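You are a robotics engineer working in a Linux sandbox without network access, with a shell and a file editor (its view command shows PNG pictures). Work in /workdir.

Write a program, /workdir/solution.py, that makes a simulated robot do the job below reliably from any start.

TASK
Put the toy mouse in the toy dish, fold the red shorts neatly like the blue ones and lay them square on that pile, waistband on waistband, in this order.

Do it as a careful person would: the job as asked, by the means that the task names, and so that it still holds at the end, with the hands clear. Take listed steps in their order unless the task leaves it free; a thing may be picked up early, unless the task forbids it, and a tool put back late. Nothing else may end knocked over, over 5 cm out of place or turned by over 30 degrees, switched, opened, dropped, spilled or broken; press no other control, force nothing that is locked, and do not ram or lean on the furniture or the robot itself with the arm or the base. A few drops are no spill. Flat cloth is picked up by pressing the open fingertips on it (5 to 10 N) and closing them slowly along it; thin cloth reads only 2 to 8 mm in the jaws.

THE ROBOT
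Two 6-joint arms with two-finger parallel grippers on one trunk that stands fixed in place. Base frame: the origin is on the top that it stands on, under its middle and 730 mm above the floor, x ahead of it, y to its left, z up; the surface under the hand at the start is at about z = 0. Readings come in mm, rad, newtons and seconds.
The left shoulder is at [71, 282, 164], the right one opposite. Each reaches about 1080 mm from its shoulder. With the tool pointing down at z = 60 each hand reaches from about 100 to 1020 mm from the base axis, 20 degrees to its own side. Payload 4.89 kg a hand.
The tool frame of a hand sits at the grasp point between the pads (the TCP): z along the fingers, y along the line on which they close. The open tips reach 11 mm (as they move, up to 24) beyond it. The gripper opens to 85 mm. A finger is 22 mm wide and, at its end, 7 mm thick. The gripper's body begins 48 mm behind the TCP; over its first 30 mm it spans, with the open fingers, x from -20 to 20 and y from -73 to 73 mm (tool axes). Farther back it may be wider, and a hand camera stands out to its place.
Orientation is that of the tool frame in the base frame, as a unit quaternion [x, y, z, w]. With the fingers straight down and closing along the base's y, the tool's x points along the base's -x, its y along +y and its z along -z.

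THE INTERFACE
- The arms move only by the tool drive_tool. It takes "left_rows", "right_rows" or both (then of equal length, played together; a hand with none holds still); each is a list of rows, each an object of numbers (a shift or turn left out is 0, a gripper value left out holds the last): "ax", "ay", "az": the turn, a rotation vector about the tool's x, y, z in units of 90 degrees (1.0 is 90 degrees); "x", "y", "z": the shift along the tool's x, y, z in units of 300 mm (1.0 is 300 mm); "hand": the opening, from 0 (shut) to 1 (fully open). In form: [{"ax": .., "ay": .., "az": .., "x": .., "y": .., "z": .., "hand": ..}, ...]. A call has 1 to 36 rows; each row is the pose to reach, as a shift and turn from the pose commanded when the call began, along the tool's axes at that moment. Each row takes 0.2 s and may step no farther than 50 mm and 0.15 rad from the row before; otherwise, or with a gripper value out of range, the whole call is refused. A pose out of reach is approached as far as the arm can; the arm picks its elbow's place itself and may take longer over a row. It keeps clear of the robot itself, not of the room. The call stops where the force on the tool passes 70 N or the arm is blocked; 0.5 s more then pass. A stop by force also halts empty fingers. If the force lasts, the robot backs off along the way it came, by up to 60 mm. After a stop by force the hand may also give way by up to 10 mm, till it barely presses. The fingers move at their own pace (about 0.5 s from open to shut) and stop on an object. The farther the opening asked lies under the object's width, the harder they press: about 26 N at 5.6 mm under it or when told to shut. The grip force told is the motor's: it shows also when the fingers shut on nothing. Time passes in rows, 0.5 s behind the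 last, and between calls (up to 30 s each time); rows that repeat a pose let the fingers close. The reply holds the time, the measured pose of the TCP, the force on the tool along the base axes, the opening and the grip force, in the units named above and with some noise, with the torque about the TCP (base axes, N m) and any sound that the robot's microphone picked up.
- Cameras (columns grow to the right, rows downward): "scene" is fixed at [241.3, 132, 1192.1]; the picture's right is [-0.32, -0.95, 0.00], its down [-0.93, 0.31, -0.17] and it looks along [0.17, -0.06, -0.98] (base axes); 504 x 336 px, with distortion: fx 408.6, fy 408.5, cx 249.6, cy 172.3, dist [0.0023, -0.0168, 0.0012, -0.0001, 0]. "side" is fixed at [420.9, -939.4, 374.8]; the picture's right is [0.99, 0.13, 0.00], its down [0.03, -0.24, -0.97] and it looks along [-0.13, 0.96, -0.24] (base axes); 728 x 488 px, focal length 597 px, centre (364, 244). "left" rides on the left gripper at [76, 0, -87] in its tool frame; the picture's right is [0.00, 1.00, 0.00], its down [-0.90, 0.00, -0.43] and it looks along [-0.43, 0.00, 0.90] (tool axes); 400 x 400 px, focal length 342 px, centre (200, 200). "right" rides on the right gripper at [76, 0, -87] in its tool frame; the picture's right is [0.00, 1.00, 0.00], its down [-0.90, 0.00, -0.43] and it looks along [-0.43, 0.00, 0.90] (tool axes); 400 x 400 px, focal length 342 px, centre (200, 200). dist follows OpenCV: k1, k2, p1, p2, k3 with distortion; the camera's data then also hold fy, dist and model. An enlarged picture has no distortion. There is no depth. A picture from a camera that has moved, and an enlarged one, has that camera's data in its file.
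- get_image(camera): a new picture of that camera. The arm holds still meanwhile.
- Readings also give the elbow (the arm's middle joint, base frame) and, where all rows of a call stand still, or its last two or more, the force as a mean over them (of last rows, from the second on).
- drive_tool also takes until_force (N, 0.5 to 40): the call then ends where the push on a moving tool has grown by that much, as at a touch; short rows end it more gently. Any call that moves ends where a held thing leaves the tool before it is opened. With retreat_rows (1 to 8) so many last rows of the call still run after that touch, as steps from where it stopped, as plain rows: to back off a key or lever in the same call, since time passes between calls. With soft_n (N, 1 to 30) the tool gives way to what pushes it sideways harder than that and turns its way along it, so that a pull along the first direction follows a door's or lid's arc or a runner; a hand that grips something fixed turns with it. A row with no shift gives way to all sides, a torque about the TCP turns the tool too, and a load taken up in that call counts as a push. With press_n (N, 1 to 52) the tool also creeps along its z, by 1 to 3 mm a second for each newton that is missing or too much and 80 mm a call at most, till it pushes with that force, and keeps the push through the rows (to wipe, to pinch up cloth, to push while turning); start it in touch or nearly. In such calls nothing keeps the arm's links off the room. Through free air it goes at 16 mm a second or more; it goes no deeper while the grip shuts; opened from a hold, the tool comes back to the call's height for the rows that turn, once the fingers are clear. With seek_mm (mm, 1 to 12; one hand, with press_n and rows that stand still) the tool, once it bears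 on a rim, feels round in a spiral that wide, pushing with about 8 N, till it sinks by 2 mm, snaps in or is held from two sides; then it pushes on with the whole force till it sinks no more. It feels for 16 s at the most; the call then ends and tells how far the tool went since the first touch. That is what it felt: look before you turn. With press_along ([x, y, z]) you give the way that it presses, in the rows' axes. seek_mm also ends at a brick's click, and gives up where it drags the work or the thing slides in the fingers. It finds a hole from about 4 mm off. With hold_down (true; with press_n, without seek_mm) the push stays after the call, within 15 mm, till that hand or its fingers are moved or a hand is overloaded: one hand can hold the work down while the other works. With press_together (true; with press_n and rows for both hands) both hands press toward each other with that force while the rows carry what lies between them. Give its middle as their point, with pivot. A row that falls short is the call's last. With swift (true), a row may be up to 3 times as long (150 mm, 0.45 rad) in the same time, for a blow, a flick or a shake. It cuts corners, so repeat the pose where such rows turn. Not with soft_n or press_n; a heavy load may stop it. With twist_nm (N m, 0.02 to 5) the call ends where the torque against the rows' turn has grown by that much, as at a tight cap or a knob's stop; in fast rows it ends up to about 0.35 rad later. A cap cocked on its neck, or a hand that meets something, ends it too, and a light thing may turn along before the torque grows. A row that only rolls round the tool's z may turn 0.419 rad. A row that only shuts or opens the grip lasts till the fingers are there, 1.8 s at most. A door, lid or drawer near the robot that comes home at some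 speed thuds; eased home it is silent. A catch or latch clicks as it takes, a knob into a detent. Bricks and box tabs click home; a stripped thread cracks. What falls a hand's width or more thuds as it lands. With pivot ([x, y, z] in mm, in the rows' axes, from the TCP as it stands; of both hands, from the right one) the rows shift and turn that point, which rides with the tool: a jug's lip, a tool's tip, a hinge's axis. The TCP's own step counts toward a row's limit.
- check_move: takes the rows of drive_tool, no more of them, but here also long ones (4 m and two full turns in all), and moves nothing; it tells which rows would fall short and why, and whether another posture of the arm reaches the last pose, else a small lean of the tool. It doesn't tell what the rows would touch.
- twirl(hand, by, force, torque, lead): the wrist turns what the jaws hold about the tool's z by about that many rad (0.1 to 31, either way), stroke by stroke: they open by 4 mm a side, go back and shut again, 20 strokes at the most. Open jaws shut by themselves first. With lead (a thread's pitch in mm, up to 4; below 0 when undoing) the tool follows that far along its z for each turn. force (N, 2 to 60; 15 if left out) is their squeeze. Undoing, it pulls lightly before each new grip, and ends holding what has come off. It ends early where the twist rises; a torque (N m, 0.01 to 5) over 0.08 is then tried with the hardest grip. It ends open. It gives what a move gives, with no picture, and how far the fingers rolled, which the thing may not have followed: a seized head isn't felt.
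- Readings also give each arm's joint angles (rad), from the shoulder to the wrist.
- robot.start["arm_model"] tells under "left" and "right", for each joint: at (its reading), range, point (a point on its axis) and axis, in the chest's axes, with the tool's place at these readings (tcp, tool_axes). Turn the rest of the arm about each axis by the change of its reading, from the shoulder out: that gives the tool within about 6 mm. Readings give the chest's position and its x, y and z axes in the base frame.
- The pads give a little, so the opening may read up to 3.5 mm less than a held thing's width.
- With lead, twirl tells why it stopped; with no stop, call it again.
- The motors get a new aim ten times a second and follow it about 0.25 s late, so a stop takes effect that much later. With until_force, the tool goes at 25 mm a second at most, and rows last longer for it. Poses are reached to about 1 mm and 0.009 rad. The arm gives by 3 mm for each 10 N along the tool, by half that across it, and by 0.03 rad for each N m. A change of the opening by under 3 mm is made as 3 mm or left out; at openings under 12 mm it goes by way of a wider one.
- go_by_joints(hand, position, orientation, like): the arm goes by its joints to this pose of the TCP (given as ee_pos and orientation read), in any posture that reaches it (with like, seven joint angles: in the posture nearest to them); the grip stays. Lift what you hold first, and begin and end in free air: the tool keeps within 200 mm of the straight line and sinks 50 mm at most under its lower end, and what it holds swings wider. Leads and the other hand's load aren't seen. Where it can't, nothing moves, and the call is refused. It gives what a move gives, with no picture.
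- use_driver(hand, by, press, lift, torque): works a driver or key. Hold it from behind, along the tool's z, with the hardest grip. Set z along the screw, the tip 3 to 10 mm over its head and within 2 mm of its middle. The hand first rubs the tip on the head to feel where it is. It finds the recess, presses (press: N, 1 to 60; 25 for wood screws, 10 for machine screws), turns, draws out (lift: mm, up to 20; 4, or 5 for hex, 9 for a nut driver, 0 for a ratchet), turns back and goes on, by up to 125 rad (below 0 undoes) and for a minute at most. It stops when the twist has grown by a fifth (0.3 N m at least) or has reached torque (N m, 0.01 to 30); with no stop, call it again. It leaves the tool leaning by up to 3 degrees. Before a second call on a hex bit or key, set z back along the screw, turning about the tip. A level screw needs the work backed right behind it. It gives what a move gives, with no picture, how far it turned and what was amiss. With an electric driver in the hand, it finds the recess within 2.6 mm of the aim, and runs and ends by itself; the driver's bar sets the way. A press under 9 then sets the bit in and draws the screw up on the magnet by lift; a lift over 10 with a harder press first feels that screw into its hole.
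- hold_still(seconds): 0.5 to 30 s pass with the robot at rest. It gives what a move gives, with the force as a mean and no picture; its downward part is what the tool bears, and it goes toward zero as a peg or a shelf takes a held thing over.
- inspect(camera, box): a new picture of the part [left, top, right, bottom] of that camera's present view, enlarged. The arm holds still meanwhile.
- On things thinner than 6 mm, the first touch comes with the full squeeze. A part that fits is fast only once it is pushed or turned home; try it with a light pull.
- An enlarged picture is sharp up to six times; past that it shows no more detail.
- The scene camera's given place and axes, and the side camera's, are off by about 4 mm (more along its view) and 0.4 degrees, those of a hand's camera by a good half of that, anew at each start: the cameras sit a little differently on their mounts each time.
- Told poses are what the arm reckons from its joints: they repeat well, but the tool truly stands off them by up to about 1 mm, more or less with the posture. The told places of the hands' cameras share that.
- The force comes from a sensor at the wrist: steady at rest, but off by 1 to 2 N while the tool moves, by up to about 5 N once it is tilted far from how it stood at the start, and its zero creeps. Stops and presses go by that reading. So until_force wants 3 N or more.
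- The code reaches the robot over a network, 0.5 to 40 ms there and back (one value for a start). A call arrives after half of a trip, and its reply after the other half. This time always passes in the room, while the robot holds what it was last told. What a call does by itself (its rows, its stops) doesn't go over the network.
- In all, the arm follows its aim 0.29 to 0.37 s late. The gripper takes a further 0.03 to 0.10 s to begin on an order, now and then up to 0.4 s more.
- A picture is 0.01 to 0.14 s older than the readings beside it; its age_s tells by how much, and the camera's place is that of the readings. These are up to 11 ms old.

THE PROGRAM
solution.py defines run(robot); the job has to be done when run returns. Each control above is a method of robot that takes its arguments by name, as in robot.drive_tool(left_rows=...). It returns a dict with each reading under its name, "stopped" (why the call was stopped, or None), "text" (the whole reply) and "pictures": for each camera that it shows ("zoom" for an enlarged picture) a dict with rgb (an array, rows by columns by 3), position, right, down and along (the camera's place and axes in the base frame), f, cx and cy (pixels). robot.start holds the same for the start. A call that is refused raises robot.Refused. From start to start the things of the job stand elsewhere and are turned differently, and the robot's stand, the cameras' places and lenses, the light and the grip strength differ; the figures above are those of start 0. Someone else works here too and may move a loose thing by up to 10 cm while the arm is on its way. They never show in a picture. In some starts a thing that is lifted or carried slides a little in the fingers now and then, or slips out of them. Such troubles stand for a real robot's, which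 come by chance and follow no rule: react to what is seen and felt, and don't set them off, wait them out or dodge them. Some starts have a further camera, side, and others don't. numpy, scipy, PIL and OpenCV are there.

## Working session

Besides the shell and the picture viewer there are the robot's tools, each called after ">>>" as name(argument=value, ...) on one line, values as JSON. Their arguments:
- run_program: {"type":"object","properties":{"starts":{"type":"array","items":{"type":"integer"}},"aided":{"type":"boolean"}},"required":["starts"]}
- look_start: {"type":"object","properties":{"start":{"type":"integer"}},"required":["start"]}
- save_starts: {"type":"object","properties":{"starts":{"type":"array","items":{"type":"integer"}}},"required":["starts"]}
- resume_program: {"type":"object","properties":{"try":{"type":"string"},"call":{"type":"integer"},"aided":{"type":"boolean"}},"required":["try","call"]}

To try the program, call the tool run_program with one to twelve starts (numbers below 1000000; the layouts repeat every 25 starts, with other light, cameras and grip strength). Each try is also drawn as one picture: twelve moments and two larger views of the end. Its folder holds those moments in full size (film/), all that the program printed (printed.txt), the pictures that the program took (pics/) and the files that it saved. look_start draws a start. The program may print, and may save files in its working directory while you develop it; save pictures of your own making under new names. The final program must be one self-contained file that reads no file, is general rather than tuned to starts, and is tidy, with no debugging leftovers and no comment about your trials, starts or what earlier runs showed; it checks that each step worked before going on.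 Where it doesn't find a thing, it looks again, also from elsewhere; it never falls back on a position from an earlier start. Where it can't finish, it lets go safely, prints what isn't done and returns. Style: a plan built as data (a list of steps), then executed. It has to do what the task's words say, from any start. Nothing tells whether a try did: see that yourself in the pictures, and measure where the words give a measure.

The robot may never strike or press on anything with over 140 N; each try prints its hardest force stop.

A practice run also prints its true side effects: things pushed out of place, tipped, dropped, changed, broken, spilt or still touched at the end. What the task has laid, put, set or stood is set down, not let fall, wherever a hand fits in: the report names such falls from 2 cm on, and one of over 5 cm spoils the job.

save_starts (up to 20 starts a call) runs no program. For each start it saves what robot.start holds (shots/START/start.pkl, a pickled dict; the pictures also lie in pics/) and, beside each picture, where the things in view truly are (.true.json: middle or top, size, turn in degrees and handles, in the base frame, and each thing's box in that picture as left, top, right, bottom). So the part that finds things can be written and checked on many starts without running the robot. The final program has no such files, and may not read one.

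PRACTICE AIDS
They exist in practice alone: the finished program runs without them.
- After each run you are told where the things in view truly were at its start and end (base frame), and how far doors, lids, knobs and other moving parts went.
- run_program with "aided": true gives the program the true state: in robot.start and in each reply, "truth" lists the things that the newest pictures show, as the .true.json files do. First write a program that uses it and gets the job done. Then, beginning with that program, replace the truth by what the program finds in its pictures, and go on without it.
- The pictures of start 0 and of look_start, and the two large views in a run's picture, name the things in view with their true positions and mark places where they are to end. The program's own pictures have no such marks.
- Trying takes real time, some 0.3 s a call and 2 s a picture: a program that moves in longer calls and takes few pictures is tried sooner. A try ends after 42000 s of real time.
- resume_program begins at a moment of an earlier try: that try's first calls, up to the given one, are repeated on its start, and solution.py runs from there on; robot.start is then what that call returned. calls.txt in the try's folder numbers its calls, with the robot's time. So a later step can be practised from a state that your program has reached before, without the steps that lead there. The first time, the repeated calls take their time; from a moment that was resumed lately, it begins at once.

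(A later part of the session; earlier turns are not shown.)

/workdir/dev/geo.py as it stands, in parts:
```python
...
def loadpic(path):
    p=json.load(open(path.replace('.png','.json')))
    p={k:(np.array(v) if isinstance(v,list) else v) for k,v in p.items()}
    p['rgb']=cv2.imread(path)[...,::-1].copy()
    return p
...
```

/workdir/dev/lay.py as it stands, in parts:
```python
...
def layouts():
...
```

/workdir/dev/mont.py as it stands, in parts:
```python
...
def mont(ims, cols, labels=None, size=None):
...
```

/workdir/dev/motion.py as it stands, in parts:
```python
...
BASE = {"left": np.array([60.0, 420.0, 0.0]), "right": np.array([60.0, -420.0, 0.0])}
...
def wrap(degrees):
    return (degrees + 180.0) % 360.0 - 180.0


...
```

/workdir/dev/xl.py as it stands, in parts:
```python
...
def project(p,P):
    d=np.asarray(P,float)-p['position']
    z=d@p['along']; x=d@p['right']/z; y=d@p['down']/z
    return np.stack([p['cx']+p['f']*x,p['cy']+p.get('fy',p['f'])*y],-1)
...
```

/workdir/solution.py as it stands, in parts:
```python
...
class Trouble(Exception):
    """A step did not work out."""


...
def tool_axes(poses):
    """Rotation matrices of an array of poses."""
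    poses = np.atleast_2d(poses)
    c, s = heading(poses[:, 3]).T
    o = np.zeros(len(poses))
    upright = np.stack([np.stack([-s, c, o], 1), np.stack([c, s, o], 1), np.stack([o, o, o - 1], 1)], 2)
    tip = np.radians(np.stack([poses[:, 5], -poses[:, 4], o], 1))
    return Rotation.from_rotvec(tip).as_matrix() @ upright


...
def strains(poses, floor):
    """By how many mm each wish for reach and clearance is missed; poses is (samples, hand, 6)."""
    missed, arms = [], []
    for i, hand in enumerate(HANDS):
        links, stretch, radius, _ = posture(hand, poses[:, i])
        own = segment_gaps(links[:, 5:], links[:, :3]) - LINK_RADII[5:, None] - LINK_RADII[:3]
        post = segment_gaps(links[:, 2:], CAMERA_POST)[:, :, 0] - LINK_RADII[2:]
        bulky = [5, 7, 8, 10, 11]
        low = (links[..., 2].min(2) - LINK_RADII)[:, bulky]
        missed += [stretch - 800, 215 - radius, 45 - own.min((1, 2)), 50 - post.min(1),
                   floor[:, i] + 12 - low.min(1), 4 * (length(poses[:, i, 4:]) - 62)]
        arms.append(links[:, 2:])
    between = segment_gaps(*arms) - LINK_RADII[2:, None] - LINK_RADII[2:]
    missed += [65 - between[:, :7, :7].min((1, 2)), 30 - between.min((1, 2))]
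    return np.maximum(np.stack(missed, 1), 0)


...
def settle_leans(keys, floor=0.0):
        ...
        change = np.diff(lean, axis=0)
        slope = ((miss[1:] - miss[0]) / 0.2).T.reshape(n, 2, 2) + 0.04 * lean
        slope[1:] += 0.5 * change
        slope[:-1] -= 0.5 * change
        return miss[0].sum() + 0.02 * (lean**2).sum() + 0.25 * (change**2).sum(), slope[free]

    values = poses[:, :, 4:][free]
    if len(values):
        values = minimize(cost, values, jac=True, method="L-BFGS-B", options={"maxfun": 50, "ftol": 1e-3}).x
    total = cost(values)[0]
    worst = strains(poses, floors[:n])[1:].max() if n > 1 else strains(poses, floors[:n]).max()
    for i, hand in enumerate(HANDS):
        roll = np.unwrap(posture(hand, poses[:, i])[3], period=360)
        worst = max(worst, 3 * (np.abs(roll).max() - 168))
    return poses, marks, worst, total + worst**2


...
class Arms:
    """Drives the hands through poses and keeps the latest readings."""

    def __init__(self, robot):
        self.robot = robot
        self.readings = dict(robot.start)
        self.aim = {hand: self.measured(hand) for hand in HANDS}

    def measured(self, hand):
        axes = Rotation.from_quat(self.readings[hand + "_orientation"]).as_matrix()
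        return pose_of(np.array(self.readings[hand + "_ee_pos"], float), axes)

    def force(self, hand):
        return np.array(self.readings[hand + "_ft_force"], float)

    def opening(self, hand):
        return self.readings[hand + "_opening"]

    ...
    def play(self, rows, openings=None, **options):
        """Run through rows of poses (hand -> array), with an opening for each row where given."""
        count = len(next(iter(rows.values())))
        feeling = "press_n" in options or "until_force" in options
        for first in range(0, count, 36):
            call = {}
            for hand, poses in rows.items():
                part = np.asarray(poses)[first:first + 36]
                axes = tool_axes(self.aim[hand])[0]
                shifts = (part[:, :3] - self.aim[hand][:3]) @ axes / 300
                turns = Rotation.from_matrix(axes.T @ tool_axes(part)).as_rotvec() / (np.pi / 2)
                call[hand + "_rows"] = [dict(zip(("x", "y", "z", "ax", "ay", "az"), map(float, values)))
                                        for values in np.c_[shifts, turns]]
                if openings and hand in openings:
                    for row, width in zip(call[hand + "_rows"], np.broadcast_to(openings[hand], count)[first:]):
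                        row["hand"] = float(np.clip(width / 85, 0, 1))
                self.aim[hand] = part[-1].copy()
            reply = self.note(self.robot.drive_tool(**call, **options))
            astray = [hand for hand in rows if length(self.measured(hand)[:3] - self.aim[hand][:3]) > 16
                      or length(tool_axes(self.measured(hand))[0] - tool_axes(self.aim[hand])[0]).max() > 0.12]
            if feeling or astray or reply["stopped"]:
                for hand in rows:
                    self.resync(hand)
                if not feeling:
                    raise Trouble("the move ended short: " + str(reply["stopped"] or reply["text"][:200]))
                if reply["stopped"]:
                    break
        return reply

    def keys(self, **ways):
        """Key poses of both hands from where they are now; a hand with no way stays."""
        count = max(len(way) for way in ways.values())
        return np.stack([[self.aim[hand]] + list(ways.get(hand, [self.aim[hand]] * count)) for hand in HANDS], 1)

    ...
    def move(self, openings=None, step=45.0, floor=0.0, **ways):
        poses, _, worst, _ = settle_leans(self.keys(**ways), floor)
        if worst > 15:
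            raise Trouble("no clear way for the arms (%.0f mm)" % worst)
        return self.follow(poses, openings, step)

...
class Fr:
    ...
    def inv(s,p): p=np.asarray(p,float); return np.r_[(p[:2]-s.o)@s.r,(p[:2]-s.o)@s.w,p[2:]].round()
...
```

View /workdir/v/a.png

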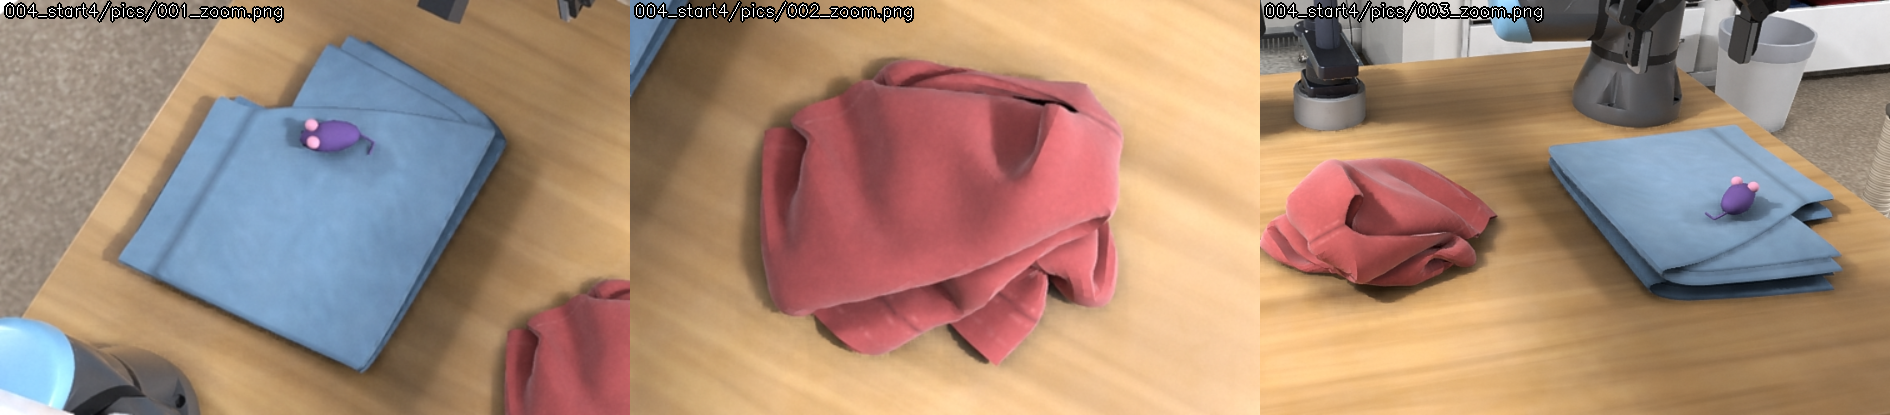

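```bash
cd /workdir; cat > dev/lay2.py <<'E'
import sys;sys.path.insert(0,'/workdir/dev')
from lay import *; from geo import *
from motion import heading,bearing,wrap,BASE
import cv2
L=layouts()
ref=L[4]['own'][:,:2]
for s,l in L.items():
    l['o']=l['c']-158.5*l['r']-139*l['w']
    a=ref-ref.mean(0); b=l['own'][:,:2]-l['own'][:,:2].mean(0)
    ang=np.arctan2((a[:,0]*b[:,1]-a[:,1]*b[:,0]).sum(),(a*b).sum()); R=np.array([[np.cos(ang),-np.sin(ang)],[np.sin(ang),np.cos(ang)]])
    l['hang']=np.degrees(ang); l['res']=np.abs(a@R.T-b).max()
    l['H']=lambda p,R=R,m=l['own'][:,:2].mean(0): (np.array(p,float)-ref.mean(0))@R.T+m
    l['P']=lambda r,w,l=l: l['o']+r*l['r']+w*l['w']
    l['f']=lambda p,l=l: np.array([(p[:2]-l['o'])@l['r'],(p[:2]-l['o'])@l['w']])
if __name__=='__main__':
    ims=[]
    from mont import mont
    for s,l in L.items():
        f=lambda p:l['f'](p).astype(int).tolist()
        print(s,'heap turn %.0f res %.1f'%(wrap(l['hang']-l['yaw']+2),l['res']),'corner',f(l['H']((247,-77))),'flap',f(l['H']((219,12))),'dish',f(l['dish']),int(wrap(l['dyaw']-l['yaw'])))
        p=loadpic(f'/workdir/shots/{s}/pics/000_scene.png')
        Rr,W=np.meshgrid(np.arange(700,-550,-4.),np.arange(500,-1000,-4.),indexing='ij')
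        X=l['o']+Rr[...,None]*l['r']+W[...,None]*l['w']
        uv=project(p,np.dstack([X,0*W])).astype(np.float32)
        im=cv2.remap(p['rgb'],uv[...,0],uv[...,1],cv2.INTER_LINEAR)[...,::-1].copy()
        for r in (0,475): cv2.line(im,(0,int((700-r)/4)),(375,int((700-r)/4)),(255,255,255),1)
        for b,c in ((BASE['left'],(0,255,0)),(BASE['right'],(0,0,255)),(np.zeros(3),(255,0,0))):
            q=l['f'](b); cv2.circle(im,(int((500-q[1])/4),int((700-q[0])/4)),18,c,2)
        ims.append(im)
    cv2.imwrite('/workdir/v/a.png',mont(ims,5,[str(s) for s in L]))
E
python3 dev/lay2.py
```

```text
0 heap turn -26 res 0.6 corner [-119, -276] flap [-102, -184] dish [162, -667] 65
1 heap turn -42 res 0.7 corner [-120, -230] flap [-78, -147] dish [207, -646] 42
2 heap turn -21 res 0.7 corner [-68, -261] flap [-59, -169] dish [131, -605] 101
3 heap turn -25 res 0.4 corner [2, -301] flap [17, -209] dish [389, -611] 100
4 heap turn 0 res 0.0 corner [31, -305] flap [7, -215] dish [242, -624] 84
5 heap turn -18 res 0.6 corner [-13, -255] flap [-10, -162] dish [153, -626] 68
6 heap turn -13 res 0.8 corner [-49, -282] flap [-53, -189] dish [337, -582] 103
7 heap turn -30 res 1.0 corner [-131, -234] flap [-107, -143] dish [138, -543] 115
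8 heap turn -38 res 0.4 corner [-170, -209] flap [-133, -123] dish [183, -573] 114
9 heap turn -32 res 0.6 corner [-66, -239] flap [-39, -149] dish [201, -700] 97
10 heap turn -9 res 0.7 corner [-32, -294] flap [-42, -201] dish [391, -659] 91
11 heap turn -12 res 0.6 corner [-17, -307] flap [-22, -214] dish [280, -673] 94
12 heap turn -17 res 0.6 corner [57, -272] flap [59, -179] dish [257, -635] 97
13 heap turn 3 res 0.4 corner [11, -354] flap [-17, -265] dish [263, -617] 68
14 heap turn 3 res 0.7 corner [53, -327] flap [21, -240] dish [434, -536] 73
15 heap turn -14 res 0.6 corner [-2, -305] flap [-4, -212] dish [307, -580] 64
16 heap turn -20 res 0.9 corner [-85, -261] flap [-78, -168] dish [255, -566] 48
17 heap turn -12 res 0.7 corner [15, -300] flap [8, -207] dish [232, -716] 91
18 heap turn -34 res 0.7 corner [-91, -207] flap [-63, -118] dish [169, -654] 65
19 heap turn -16 res 0.7 corner [-135, -263] flap [-134, -170] dish [81, -712] 47
20 heap turn -20 res 0.7 corner [30, -284] flap [38, -192] dish [345, -559] 73
21 heap turn -16 res 0.6 corner [-49, -292] flap [-48, -198] dish [167, -650] 116
22 heap turn -3 res 0.9 corner [-61, -312] flap [-82, -221] dish [196, -681] 75
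23 heap turn -28 res 0.7 corner [-222, -193] flap [-202, -102] dish [122, -599] 57
24 heap turn -7 res 0.6 corner [-152, -294] flap [-166, -202] dish [221, -694] 61
```

View /workdir/v/a.png

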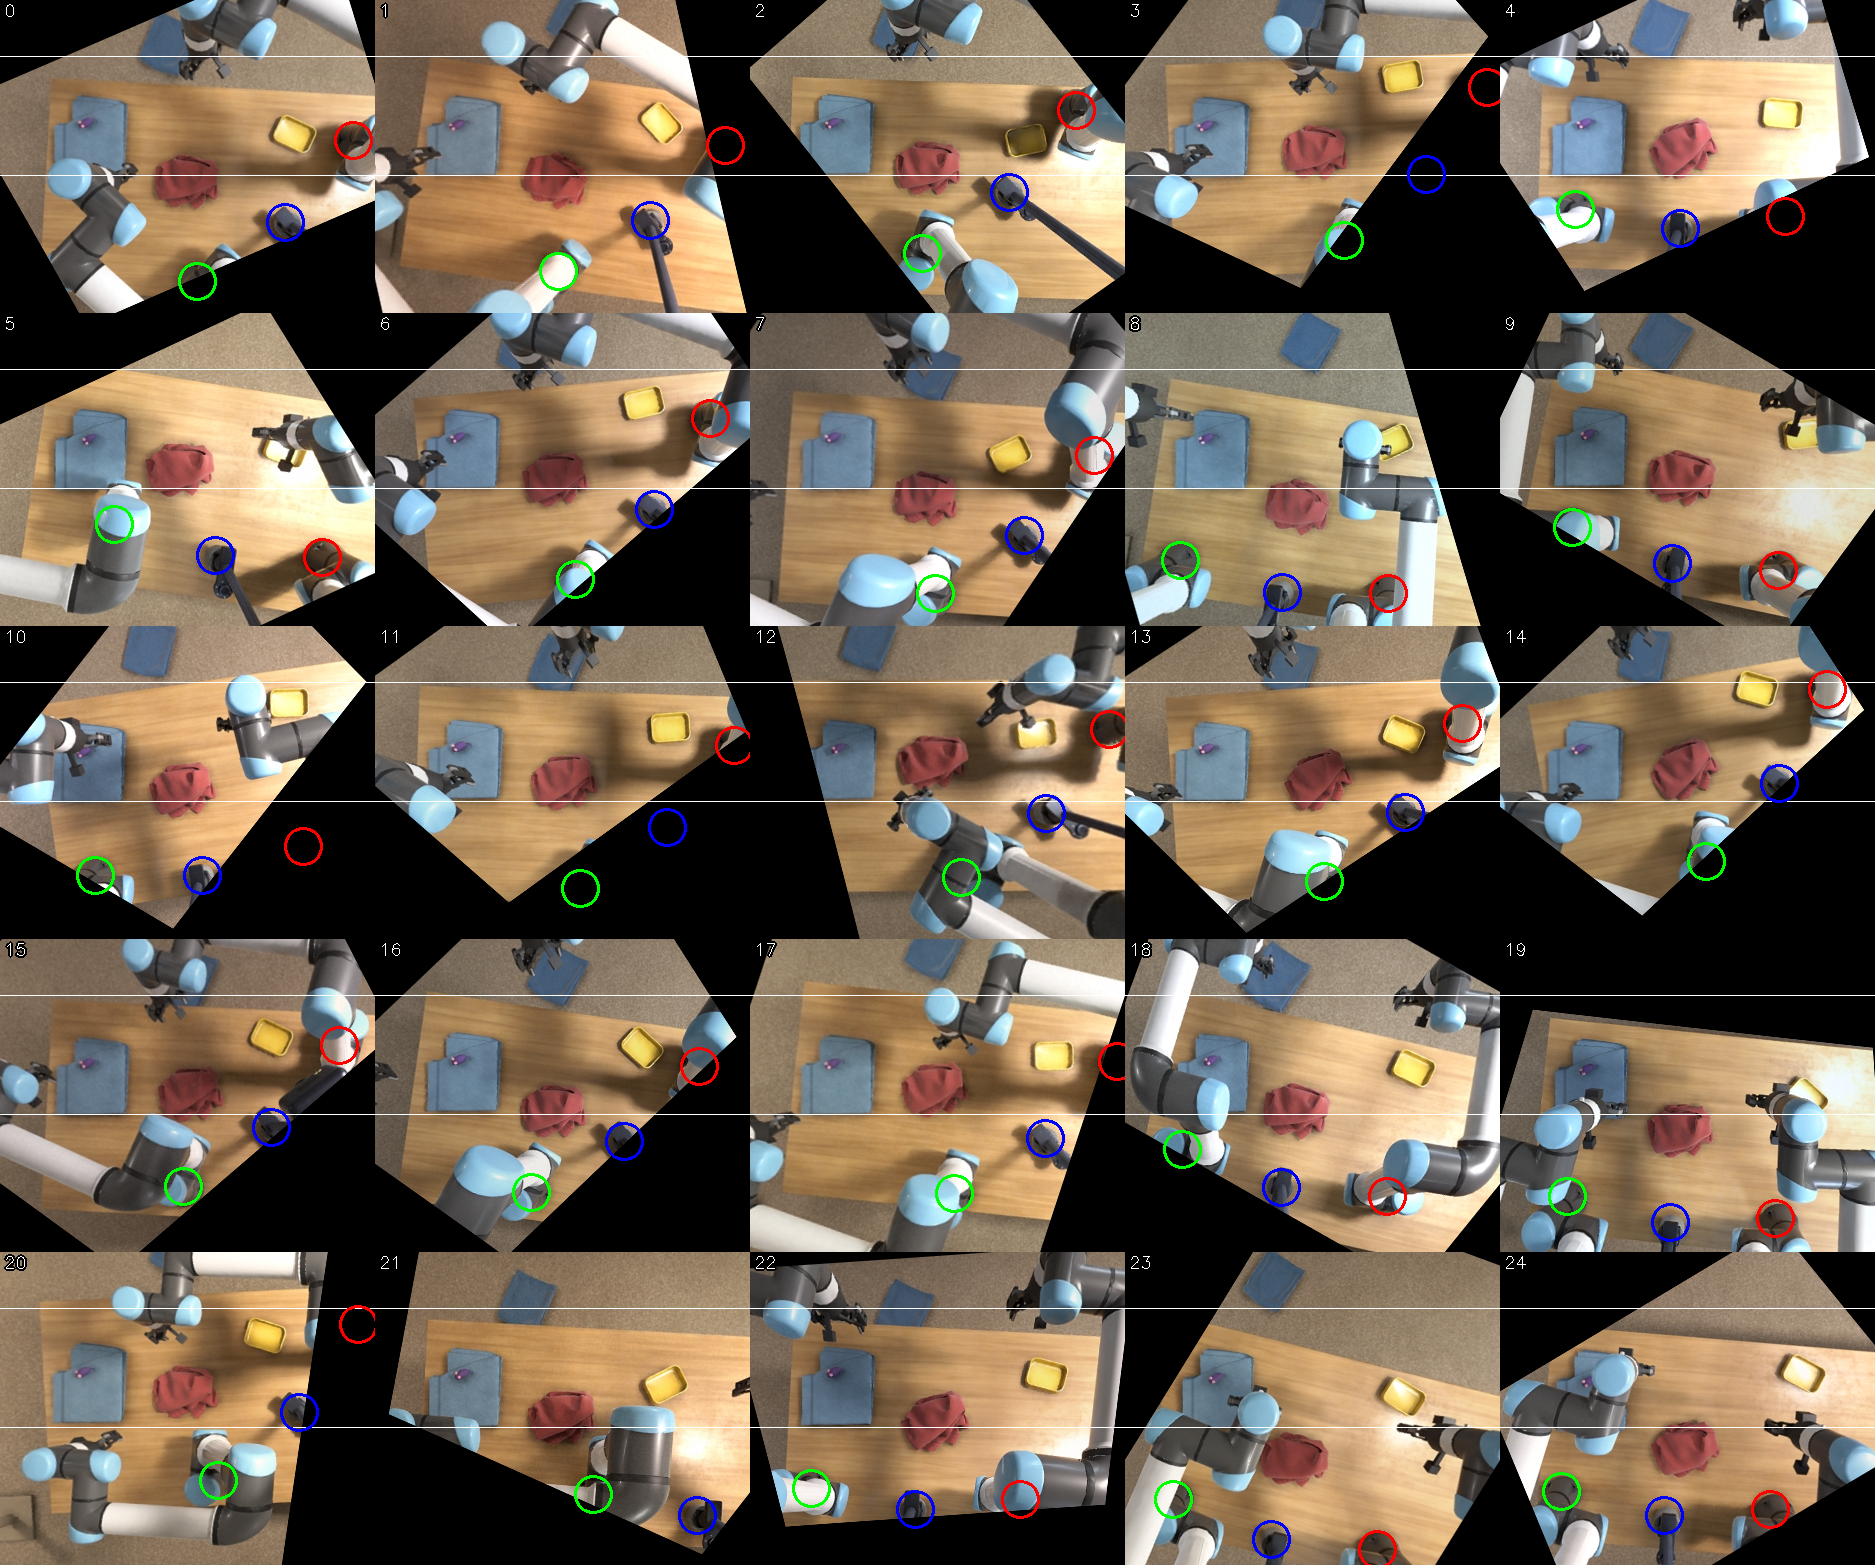

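```bash
cd /workdir; mkdir -p src; cat > src/a_motion.py <<'E'
"""Put the toy mouse in its dish, then fold the red shorts onto the pile of blue ones.

The shorts are spread by their waistband, lifted by their centre line so that they hang leg on
leg, drawn across the pile until the legs lie on it, and the waist is then turned over onto them.
"""
import itertools

import cv2
import numpy as np
from scipy.optimize import minimize
from scipy.spatial.transform import Rotation


class Trouble(Exception):
    """A step did not work out."""


# ---------------------------------------------------------------------------- geometry
# A hand's pose is [x, y, z, yaw, lean_x, lean_y] in mm and degrees: the place of the shut
# fingertips, the line on which the fingers close, and how they lean out of the vertical.

HANDS = ("left", "right")
OTHER = {"left": "right", "right": "left"}
BASE = {"left": np.array([60.0, 420.0]), "right": np.array([60.0, -420.0])}
UP = np.array([0.0, 0.0, 1.0])
TIP = 24.0      # the shut fingertips beyond the tool's point
FREE = np.nan   # a lean that is left to the planner


def heading(degrees):
    a = np.radians(degrees)
    return np.stack([np.cos(a), np.sin(a)], -1)


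def bearing(v):
    v = np.asarray(v, float)
    return np.degrees(np.arctan2(v[..., 1], v[..., 0]))


def wrap(degrees):
    return (degrees + 180.0) % 360.0 - 180.0


def length(v):
    return np.linalg.norm(v, axis=-1)


def unit(v):
    v = np.asarray(v, float)
    return v / np.maximum(length(v), 1e-9)[..., None]


def dot(a, b):
    return (a * b).sum(-1)


class Frame:
    """Flat axes on the table: 'across' points along yaw, 'along' a quarter turn to its left."""

    def __init__(self, origin, yaw):
        self.origin, self.yaw = np.array(origin, float), float(yaw)
        self.axes = heading(np.array([yaw, yaw + 90.0]))

    def world(self, points):
        return self.origin + np.asarray(points, float) @ self.axes

    def local(self, points):
        return (np.asarray(points, float) - self.origin) @ self.axes.T


def pose(xy, z, yaw, lean=(FREE, FREE)):
    return np.array([xy[0], xy[1], z, yaw, lean[0], lean[1]], float)


def raised(p, by):
    return p + np.array([0, 0, by, 0, 0, 0.0])


def loosened(p):
    return pose(p, p[2], p[3])


def tool_axes(poses):
    """Rotation matrices of an array of poses."""
    poses = np.atleast_2d(poses)
    c, s = heading(poses[:, 3]).T
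    o = np.zeros(len(poses))
    upright = np.stack([np.stack([-s, c, o], 1), np.stack([c, s, o], 1), np.stack([o, o, o - 1], 1)], 2)
    lean = np.radians(np.stack([poses[:, 5], -poses[:, 4], o], 1))
    return Rotation.from_rotvec(lean).as_matrix() @ upright


def pose_of(tcp, axes):
    lean = unit(axes[:2, 2]) * np.degrees(np.arccos(np.clip(-axes[2, 2], -1, 1)))
    upright = Rotation.from_rotvec(np.radians([-lean[1], lean[0], 0.0]))
    tip = tcp + TIP * axes[:, 2]
    return pose(tip, tip[2], bearing(upright.apply(axes[:, 1])), lean)


def tip_shortfall(opening):
    """How far the open fingertips stand back from the shut ones."""
    return np.interp(opening, [0, 20, 40, 60, 75, 85], [0, 0.4, 2, 5.3, 9.3, 13])


# ---------------------------------------------------------------------------- reach and clearance

LINK_RADII = np.array([62, 60, 50, 58, 42, 42, 42, 42, 40, 12, 18, 18], float)
CAMERA_POST = np.array([[[[0.0, 0.0, 0.0], [0.0, 0.0, 1100.0]]]])
MAX_MISS = 14.0   # mm by which a wished clearance may be missed
MAX_ROLL = 166.0  # range of the last joint


def posture(hand, poses):
    """The arm's links as segments, its stretch, the wrist's distance from the base, and the last joint."""
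    poses = np.atleast_2d(poses)
    axes = tool_axes(poses)
    x, y, z = axes[:, :, 0], axes[:, :, 1], axes[:, :, 2]
    tcp = poses[:, :3] - TIP * z
    side = 1.0 if hand == "left" else -1.0
    foot = np.broadcast_to(np.r_[BASE[hand], 0.0], tcp.shape)
    shoulder = foot + 164 * UP
    wrist3 = tcp - 242 * z
    radius = length((wrist3 - foot)[:, :2])
    swing = bearing(wrist3 - foot) + side * np.degrees(np.arcsin(134 / np.maximum(radius, 140)))
    ahead = np.c_[heading(swing), np.zeros(len(tcp))]
    inward = side * np.cross(ahead, UP)
    last_link = side * unit(np.cross(inward, z))
    wrist2 = wrist3 - 100 * last_link
    wrist1 = wrist2 - 127 * inward
    out, high = dot(wrist1 - shoulder, ahead), (wrist1 - shoulder)[:, 2]
    stretch = np.hypot(out, high)
    span = np.clip(stretch, 60, 816)
    pitch = np.arctan2(out, high) - np.arccos((425**2 + span**2 - 392**2) / (850 * span))
    elbow = shoulder + 425 * (np.sin(pitch)[:, None] * ahead + np.cos(pitch)[:, None] * UP)
    links = [(foot, shoulder + 20 * UP), (shoulder, shoulder + 150 * inward),
             (shoulder + 138 * inward, elbow + 138 * inward), (elbow + 150 * inward, elbow - 5 * inward),
             (elbow + 7 * inward, wrist1), (wrist1 - 15 * inward, wrist2), (wrist2 - 15 * last_link, wrist3),
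             (wrist3 - 15 * z, wrist3 + 120 * z), (wrist3 + 120 * z, tcp - 60 * z), (tcp - 60 * z, tcp + 15 * z),
             (tcp - 87 * z, tcp - 87 * z + 76 * x), (tcp - 50 * z - 55 * y, tcp - 50 * z + 55 * y)]
    roll = np.degrees(np.arctan2(dot(y, last_link), -dot(x, last_link)))
    return np.moveaxis(np.array(links), 2, 0), stretch, radius, roll


def segment_gaps(first, second):
    """Distances between all pairs out of two sets of segments, for each sample."""
    a, u = first[:, :, None, 0], (first[:, :, 1] - first[:, :, 0])[:, :, None]
    c, v = second[:, None, :, 0], (second[:, :, 1] - second[:, :, 0])[:, None]
    w = a - c
    uu, uv, vv, uw, vw = dot(u, u), dot(u, v), dot(v, v), dot(u, w), dot(v, w)
    s = np.clip((uv * vw - vv * uw) / (uu * vv - uv * uv + 1e-6), 0, 1)
    t = np.clip((uv * s + vw) / vv, 0, 1)
    s = np.clip((uv * t - uw) / uu, 0, 1)
    return length(w + s[..., None] * u - t[..., None] * v)


def misses(poses):
    """By how many mm each wish for reach and clearance is missed; poses is (samples, hand, 6)."""
    missed, arms = [], []
    for i, hand in enumerate(HANDS):
        links, stretch, radius, _ = posture(hand, poses[:, i])
        own = segment_gaps(links[:, 5:], links[:, :3]) - LINK_RADII[5:, None] - LINK_RADII[:3]
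        post = segment_gaps(links[:, 2:], CAMERA_POST)[:, :, 0] - LINK_RADII[2:]
        lowest = (links[..., 2].min(2) - LINK_RADII)[:, [5, 7, 8, 10, 11]].min(1)
        missed += [stretch - 795, 215 - radius, 50 - own.min((1, 2)), 50 - post.min(1),
                   np.minimum(poses[:, i, 2], 70) + 10 - lowest, 4 * (length(poses[:, i, 4:]) - 65)]
        arms.append(links[:, 2:])
    between = segment_gaps(*arms) - LINK_RADII[2:, None] - LINK_RADII[2:]
    missed += [68 - between[:, :7, :7].min((1, 2)), 40 - between.min((1, 2))]
    return np.maximum(np.stack(missed, 1), 0)


def subdivide(keys, shift, turn):
    """Key poses (keys, hand, 6) with poses put between them, and where the keys went."""
    change = np.nan_to_num(np.diff(keys, axis=0))
    need = np.maximum(length(change[..., :3]) / shift, length(change[..., 3:]) / turn).max(1)
    marks = np.r_[0, np.cumsum(np.maximum(np.ceil(need - 1e-6), 1))].astype(int)
    parts = [np.linspace(a, b, n, endpoint=False) for a, b, n in zip(keys, keys[1:], np.diff(marks))]
    dense = np.concatenate(parts + [keys[-1:]])
    dense[marks] = keys
    return dense, marks


class Path:
    """Key poses of both hands, with the free leans made as small and smooth as reach and clearance allow.

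    slants maps (key, hand) to the lean wanted there along the line on which the fingers close."""

    def __init__(self, keys, slants=None):
        poses, self.marks = subdivide(np.array(keys, float), 80.0, 30.0)
        count = len(poses)
        free = np.isnan(poses[:, :, 4:])
        for i, k in itertools.product((0, 1), (4, 5)):
            known = np.flatnonzero(~free[:, i, k - 4])
            poses[:, i, k] = np.interp(np.arange(count), known, poses[known, i, k]) if len(known) else 0.0
        closing, slant = np.zeros((count, 2, 2)), np.zeros((count, 2))
        for (key, hand), value in (slants or {}).items():
            at = self.marks[key], HANDS.index(hand)
            closing[at], slant[at] = heading(poses[at][3]), value
        nudges = np.zeros((5, 1, 2, 6))
        for j in range(4):
            nudges[j + 1, 0, j // 2, 4 + j % 2] = 0.2

        def cost(values):
            lean = poses[:, :, 4:]
            lean[free] = values
            missed = (misses((poses + nudges).reshape(-1, 2, 6)) ** 2).sum(1).reshape(5, count)
            change, askew = np.diff(lean, axis=0), dot(lean, closing) - slant
            slope = ((missed[1:] - missed[0]) / 0.2).T.reshape(count, 2, 2)
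            slope += 0.04 * lean + 8 * askew[..., None] * closing
            slope[1:] += 0.5 * change
            slope[:-1] -= 0.5 * change
            total = missed[0].sum() + 0.02 * (lean**2).sum() + 0.25 * (change**2).sum() + 4 * (askew**2).sum()
            return total, slope[free]

        values = poses[:, :, 4:][free]
        if len(values):
            values = minimize(cost, values, jac=True, method="L-BFGS-B", options={"maxfun": 70, "ftol": 1e-3}).x
        self.cost = cost(values)[0]
        self.poses, self.keys = poses, poses[self.marks]
        self.miss = misses(poses)[min(1, count - 1):].max()
        for i, hand in enumerate(HANDS):
            roll = np.unwrap(posture(hand, poses[:, i])[3], period=360)
            self.miss = max(self.miss, 3 * (np.abs(roll).max() - MAX_ROLL))
        self.cost += 10 * self.miss**2


# ---------------------------------------------------------------------------- the arms

class Arms:
    """Drives the hands through poses and keeps the latest readings."""

    TRAVEL_HEIGHT = 190.0

    def __init__(self, robot):
        self.robot = robot
        self.readings = dict(robot.start)
        self.aim = {hand: self.measured(hand) for hand in HANDS}

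    def note(self, reply):
        self.readings.update(reply)
        return reply

    def measured(self, hand):
        axes = Rotation.from_quat(self.readings[hand + "_orientation"]).as_matrix()
        return pose_of(np.array(self.readings[hand + "_ee_pos"], float), axes)

    def force(self, hand):
        return np.array(self.readings[hand + "_ft_force"], float)

    def opening(self, hand):
        return self.readings[hand + "_opening"]

    def astray(self, hand):
        now, aim = self.measured(hand), self.aim[hand]
        return length(now[:3] - aim[:3]) > 16 or np.abs(tool_axes(now) - tool_axes(aim)).max() > 0.12

    def resync(self, hand):
        now = self.measured(hand)
        now[3] = self.aim[hand][3] + wrap(now[3] - self.aim[hand][3])
        self.aim[hand] = now

    def play(self, rows, openings=None, **options):
        """Run through rows of poses (hand: poses), with openings (hand: mm, one or one a row)."""
        count = len(next(iter(rows.values())))
        feeling = "press_n" in options or "until_force" in options
        for first in range(0, count, 36):
            call = {}
            for hand, poses in rows.items():
                part = np.asarray(poses)[first:first + 36]
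                axes = tool_axes(self.aim[hand])[0]
                turned = axes.T @ tool_axes(part)
                shifts = (part[:, :3] - self.aim[hand][:3]) @ axes + TIP * (UP - turned[:, :, 2])
                turns = Rotation.from_matrix(turned).as_rotvec()
                call[hand + "_rows"] = [dict(zip(("x", "y", "z", "ax", "ay", "az"), map(float, values)))
                                        for values in np.c_[shifts / 300, turns / (np.pi / 2)]]
                if hand in (openings or {}):
                    for row, width in zip(call[hand + "_rows"], np.broadcast_to(openings[hand], count)[first:]):
                        row["hand"] = float(np.clip(width / 85, 0, 1))
            reply = self.note(self.robot.drive_tool(**call, **options))
            for hand, poses in rows.items():
                self.aim[hand] = np.array(poses[min(first + 36, count) - 1])
            short = reply["stopped"] or any(self.astray(hand) for hand in rows)
            if feeling or short:
                for hand in rows:
                    self.resync(hand)
            if short and not feeling:
                raise Trouble("a move ended short (%s)" % (reply["stopped"] or "out of reach"))
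            if reply["stopped"]:
                break
        return reply

    def follow(self, poses, openings=None, step=42.0, **options):
        """Run through poses (samples, hand, 6), the first being the present one, at so many mm a row."""
        poses = np.array(poses)
        poses[0] = [self.aim[hand] for hand in HANDS]
        swift = step > 45
        dense = subdivide(poses, step, 18.0 if swift else 7.0)[0][1:]
        rows = {hand: dense[:, i] for i, hand in enumerate(HANDS)
                if np.abs(dense[:, i] - self.aim[hand]).max() > 0.01 or hand in (openings or {})}
        if swift:
            options["swift"] = True
        return self.play(rows, openings, **options) if rows else None

    def path(self, ways):
        """The path from here through each hand's way (a list of poses); a hand without one stays."""
        count = max(len(way) for way in ways.values())
        return Path(np.stack([[self.aim[h]] + list(ways.get(h, [self.aim[h]] * count)) for h in HANDS], 1))

    def move(self, ways, openings=None, step=42.0, **options):
        path = self.path(ways)
        if path.miss > MAX_MISS:
            raise Trouble("no clear way for the arms")
        return self.follow(path.poses, openings, step, **options)

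    def grip(self, openings):
        return self.play({hand: [self.aim[hand]] for hand in openings}, openings)

    def sweep(self, hand, goal, bend=0.0):
        """A way to the goal that goes up, round the arm's base and down, and keeps the last joint in range."""
        here, goal = self.aim[hand], np.array(goal)
        ends = np.array([here[:2], goal[:2]]) - BASE[hand]
        swing = wrap(np.diff(bearing(ends))[0])
        turn = swing + posture(hand, here)[3][0] - posture(hand, np.nan_to_num(goal))[3][0]
        goal[3] = here[3] + turn + wrap(goal[3] - here[3] - turn)
        heights = np.maximum([here[2], goal[2]], self.TRAVEL_HEIGHT)
        way = []
        for s in np.linspace(0, 1, 7):
            radius = np.interp(s, [0, 1], length(ends)) + bend * np.sin(np.pi * s)
            way.append(pose(BASE[hand] + radius * heading(bearing(ends[0]) + s * swing),
                            np.interp(s, [0, 1], heights), here[3] + s * (goal[3] - here[3])))
        return [raised(here, min(40.0, heights[0] - here[2]))] + way + [goal]

    def travel(self, goals, openings=None, step=85.0):
        """Take the hands to their goals through free air, together if they can, else one after the other."""
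        for bend in (0.0, -120.0, 120.0):
            path = self.path({hand: self.sweep(hand, goal, bend) for hand, goal in goals.items()})
            if path.miss <= MAX_MISS:
                return self.follow(path.poses, openings, step)
        for first in goals if len(goals) == 2 else ():
            path = self.path({first: self.sweep(first, goals[first])})
            if path.miss <= MAX_MISS:
                self.follow(path.poses, None, step)
                return self.travel({OTHER[first]: goals[OTHER[first]]}, openings, step)
        raise Trouble("no clear way for the arms")

    @staticmethod
    def rest(hand):
        """A pose out to the hand's own side, clear of the work."""
        side = 1.0 if hand == "left" else -1.0
        return pose(BASE[hand] + 430 * heading(side * 30.0), 360.0, 90 + side * 45.0, (0.0, 0.0))
E
cat > src/b_eyes.py <<'E'


# ---------------------------------------------------------------------------- looking

CAMERA_AT = np.array([76.0, 0.0, -87.0])  # a hand's camera in its tool frame
CAMERA_AXES = np.array([[0.0, 1.0, 0.0], [-0.903, 0.0, -0.43], [-0.43, 0.0, 0.903]])  # right, down, along


def project(picture, points):
    """Pixel positions of points in a picture, and their depths."""
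    d = np.asarray(points, float) - picture["position"]
    depth = np.maximum(d @ np.asarray(picture["along"]), 1.0)
    x, y = d @ np.asarray(picture["right"]) / depth, d @ np.asarray(picture["down"]) / depth
    if picture.get("dist") is not None:
        k1, k2, p1, p2, k3 = picture["dist"]
        r = np.minimum(x * x + y * y, 1.5)
        bulge = 1 + k1 * r + k2 * r**2 + k3 * r**3
        x, y = x * bulge + 2 * p1 * x * y + p2 * (r + 2 * x * x), y * bulge + p1 * (r + 2 * y * y) + 2 * p2 * x * y
    fy = picture.get("fy") or picture["f"]
    return np.stack([picture["cx"] + picture["f"] * x, picture["cy"] + fy * y], -1) - 0.5, depth


def viewpoints(hand, target, height):
    """Poses from which the hand's camera looks at the target, and how far each is from straight above it."""
    outward = unit(target - BASE[hand])
    poses, offsets = [], []
    for shift, drop, turn in itertools.product((0, -90, 90, -180, -300, -420), (0, 70), range(0, 360, 20)):
        eye = np.r_[target + shift * outward, height - drop]
        along = unit(np.r_[target, 0.0] - eye)
        right = unit(np.cross(np.r_[heading(turn), 0.0], along))
        axes = np.stack([right, np.cross(along, right), along], 1) @ CAMERA_AXES
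        poses.append(pose_of(eye - axes @ CAMERA_AT, axes))
        offsets.append(abs(shift) + drop)
    return np.array(poses), np.array(offsets)


class Eyes:
    """Takes pictures, and marks in each what the arms hide."""

    def __init__(self, arms):
        self.arms = arms

    def picture(self, camera):
        picture = dict(self.arms.note(self.arms.robot.get_image(camera=camera))["pictures"][camera])
        picture["hidden"] = self.hidden(picture, camera)
        return picture

    def hidden(self, picture, camera):
        mask = np.zeros(picture["rgb"].shape[:2], np.uint8)
        for hand in HANDS:
            now = self.arms.measured(hand)
            parts = list(zip(posture(hand, now)[0][0], LINK_RADII + 8))
            if hand == camera:
                _, y, z = tool_axes(now)[0].T
                gap = self.arms.opening(hand) / 2
                parts = parts[:5] + [(now[:3] + np.array([s * (gap + 6) * y - 14 * z, s * (gap + 16) * y - 64 * z]), 15)
                                     for s in (-1, 1)]
            for (a, b), radius in parts:
                pixels, depths = project(picture, np.linspace(a, b, int(length(b - a) / radius * 3) + 2))
                for (u, v), depth in zip(pixels, depths):
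                    if depth > 40 and max(abs(u), abs(v)) < 5000:
                        cv2.circle(mask, (int(u), int(v)), int(picture["f"] * radius / depth), 1, -1)
        return mask

    def look(self, target, height, hands=HANDS):
        """A picture of the target from above, by whichever hand gets the better view; the other one rests."""
        arms, choices = self.arms, []
        for hand in hands:
            poses, offsets = viewpoints(hand, np.asarray(target, float), height)
            both = np.stack([poses if h == hand else np.tile(arms.rest(h), (len(poses), 1)) for h in HANDS], 1)
            roll = posture(hand, poses)[3]
            cost = (offsets + 0.25 * np.abs(roll - posture(hand, arms.aim[hand])[3])
                    + 0.1 * length(poses[:, :3] - arms.aim[hand][:3])
                    + 50 * misses(both).max(1) + 50 * np.maximum(np.abs(roll) - 150, 0))
            choices += [(cost[k], hand, poses[k]) for k in np.argsort(cost)[:3]]
        for _, hand, goal in sorted(choices, key=lambda choice: choice[0]):
            try:
                arms.travel({hand: goal, OTHER[hand]: arms.rest(OTHER[hand])}, {hand: 85})
            except Trouble:
                continue
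            arms.grip({hand: 85})
            return self.picture(hand)
        raise Trouble("no view of the table at %s" % np.round(target))
E
cat > dev/xl2.py <<'E'

# ---- experiment helpers
import time,pickle
np.set_printoptions(precision=1, suppress=True, linewidth=160)
A=lambda *a: np.array(a,float)
T0=time.time()
def say(a,tag):
    print(tag,'t=%.1f(%d)'%(a.readings['time_s'],time.time()-T0),*[f"| {h[0]} {a.measured(h)} F{a.force(h)} o{a.opening(h)} g{a.readings[h+'_grasp_force']}" for h in HANDS])
def truth(a,name): return [t for t in a.readings.get('truth',[]) if t['name']==name]
def red(a,F):
    t=truth(a,'red shorts')
    if t:
        t=t[0]; f=lambda p:np.r_[F.local(p[:2]),p[2]].round().astype(int).tolist()
        print('   red: own',[f(p) for p in t['own_corners']],'neck',f(t['neck']),'corners',[f(p) for p in t['corners']],'top',t['top_z'],'open',t['lies_open'])
def variant(robot):
    p=robot.start.get('pictures') or {}
    return {'scene':1,'zoom':2,'side':3}.get(next(iter(p),None),0)
def keep(name,obj): pickle.dump(obj,open(name+'.pkl','wb'))
E
cat > dev/x.sh <<'E'
#!/bin/bash
cat /workdir/src/[a-y]_*.py /workdir/dev/xl2.py - > /workdir/solution.py
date
E
cat > dev/fake.py <<'E'
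"kinematic stand-in for the robot: checks row limits, counts time"
import numpy as np,pickle
from scipy.spatial.transform import Rotation as Rot
class Fake:
    class Refused(Exception): pass
    def __init__(s,n):
        s.start=pickle.load(open(f'/workdir/shots/{n}/start.pkl','rb')); s.st={k:v for k,v in s.start.items() if k!='pictures'}; s.log=[]
    def drive_tool(s,**k):
        n=0
        for h in('left','right'):
            rows=k.get(h+'_rows')
            if not rows: continue
            n=len(rows); assert n<=36
            p=np.array(s.st[h+'_ee_pos']); R=Rot.from_quat(s.st[h+'_orientation']); lp=np.zeros(3); lr=Rot.identity(); m=3 if k.get('swift') else 1
            for r in rows:
                d=np.array([r.get(c,0) for c in 'xyz'])*300; q=Rot.from_rotvec(np.array([r.get('a'+c,0) for c in 'xyz'])*np.pi/2)
                assert np.linalg.norm(d-lp)<=50*m and (lr.inv()*q).magnitude()<=0.15*m,(np.linalg.norm(d-lp),(lr.inv()*q).magnitude())
                lp,lr=d,q
                if 'hand' in r: s.st[h+'_opening']=r['hand']*85
            s.st[h+'_ee_pos']=p+R.apply(lp); s.st[h+'_orientation']=(R*lr).as_quat()
        s.st['time_s']+=0.2*n+0.5
        return dict(s.st,stopped=None)
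    def get_image(s,camera): return dict(s.st,pictures={camera:s.start['pictures'][camera]})
E
dev/x.sh <<'E'
def run(robot):
    a=Arms(robot); e=Eyes(a); out={}
    a.travel({h:a.rest(h) for h in HANDS}); out['scene']=e.picture('scene'); T=list(robot.start['truth'])+list(a.readings['truth']); say(a,'rest')
    g=lambda n:A(*[t for t in T if t['name']==n and 'centre' in t][0]['centre'][:2])
    out['truth']=T
    for k,n,H,hs in (('dish','toy dish',420,HANDS),('pile','folded blue shorts',580,['left']),('heap','red shorts',480,HANDS)):
        out[k]=e.look(g(n),H,hs); say(a,k); out[k+'_truth']=a.readings['truth']
    keep('data',out)
E
python3 - <<'E'
import sys,time;sys.path[:0]=['/workdir','/workdir/dev']
from solution import *
from fake import Fake
from lay2 import L
for s,l in L.items():
    r=Fake(s); a=Arms(r); e=Eyes(a); t=time.time()
    a.travel({h:a.rest(h) for h in HANDS}); o=[]
    for k,H,hs in (('dish',420,HANDS),('c',580,['left']),('heap',480,HANDS),('heap',720,HANDS)):
        e.look(l[k],H,hs); h=[h for h in HANDS if length(a.aim[h][:3]-a.rest(h)[:3])>5][0]
        ax=tool_axes(a.aim[h])[0]; eye=a.aim[h][:3]+ax@(CAMERA_AT-TIP*UP)
        o.append((h[0],int(length(eye[:2]-l[k])),int(eye[2]),int(posture(h,a.aim[h])[3][0])))
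    print(s,o,'%.1f s cpu %.1f'%(r.st['time_s'],time.time()-t))
E
```

```text
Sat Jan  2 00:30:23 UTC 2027
0 [('r', 0, 419, -6), ('l', 0, 579, -83), ('l', 0, 479, -75), ('l', 0, 719, -75)] 16.7 s cpu 0.3
1 [('r', 0, 419, 2), ('l', 0, 579, -77), ('l', 0, 479, -70), ('l', 0, 719, -70)] 15.7 s cpu 0.3
2 [('r', 0, 419, 2), ('l', 0, 579, -41), ('l', 0, 479, -45), ('l', 0, 719, -45)] 18.1 s cpu 0.3
3 [('r', 0, 419, -4), ('l', 0, 579, -71), ('l', 0, 479, -66), ('l', 0, 719, -66)] 16.5 s cpu 0.3
4 [('r', 0, 419, 3), ('l', 0, 579, -1), ('l', 0, 479, -2), ('l', 0, 719, -66)] 15.1 s cpu 0.3
5 [('r', 0, 419, -5), ('l', 0, 579, 7), ('l', 0, 479, 0), ('l', 0, 719, -11)] 16.7 s cpu 0.3
6 [('r', 0, 419, -1), ('l', 0, 579, -86), ('l', 0, 479, -81), ('l', 0, 719, -81)] 15.9 s cpu 0.3
7 [('r', 0, 419, 2), ('l', 0, 579, -84), ('l', 0, 479, -74), ('l', 0, 719, -74)] 17.9 s cpu 0.3
8 [('r', 0, 419, -4), ('l', 0, 579, 5), ('l', 0, 479, -1), ('l', 0, 719, -86)] 14.7 s cpu 0.3
9 [('r', 0, 419, -8), ('l', 0, 579, 2), ('l', 0, 479, 0), ('l', 0, 719, -60)] 15.5 s cpu 0.3
10 [('r', 0, 419, 3), ('l', 0, 579, 8), ('l', 0, 479, 0), ('l', 0, 719, -61)] 14.5 s cpu 0.3
11 [('r', 0, 419, 2), ('l', 0, 579, -76), ('l', 0, 479, -76), ('l', 0, 719, -76)] 16.1 s cpu 0.3
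12 [('r', 0, 419, 2), ('l', 0, 579, -74), ('l', 0, 479, -76), ('l', 0, 719, -76)] 17.5 s cpu 0.3
13 [('r', 0, 419, -1), ('l', 0, 579, -61), ('l', 0, 479, -67), ('l', 0, 719, -67)] 17.5 s cpu 0.3
14 [('r', 0, 419, -6), ('l', 0, 579, -58), ('l', 0, 479, -60), ('l', 0, 719, -60)] 16.5 s cpu 0.3
15 [('r', 0, 419, -4), ('l', 0, 579, -37), ('l', 0, 479, -31), ('l', 0, 719, -31)] 16.5 s cpu 0.3
16 [('r', 0, 419, 1), ('l', 0, 579, -24), ('l', 0, 479, -20), ('l', 0, 719, -20)] 16.1 s cpu 0.3
17 [('r', 0, 419, -3), ('l', 0, 579, -69), ('l', 0, 479, -71), ('l', 0, 719, -71)] 16.7 s cpu 0.3
18 [('r', 0, 419, 4), ('l', 0, 579, -3), ('l', 0, 479, -2), ('l', 0, 719, -66)] 14.9 s cpu 0.3
19 [('r', 0, 419, -1), ('l', 0, 579, 7), ('l', 0, 479, 1), ('l', 0, 719, -82)] 14.5 s cpu 0.3
20 [('r', 0, 419, -5), ('l', 0, 579, -67), ('l', 0, 479, -62), ('l', 0, 719, -62)] 17.9 s cpu 0.3
21 [('l', 0, 419, 4), ('l', 0, 579, -62), ('l', 0, 479, -64), ('l', 0, 719, -64)] 18.1 s cpu 0.3
22 [('r', 0, 419, -2), ('l', 0, 579, 3), ('l', 0, 479, -4), ('l', 0, 719, -92)] 15.3 s cpu 0.3
23 [('r', 0, 419, -5), ('l', 0, 579, 6), ('l', 0, 479, 12), ('l', 0, 719, -65)] 14.7 s cpu 0.3
24 [('r', 0, 419, 0), ('l', 0, 579, 5), ('l', 0, 479, 7), ('l', 0, 719, -73)] 16.1 s cpu 0.3
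```

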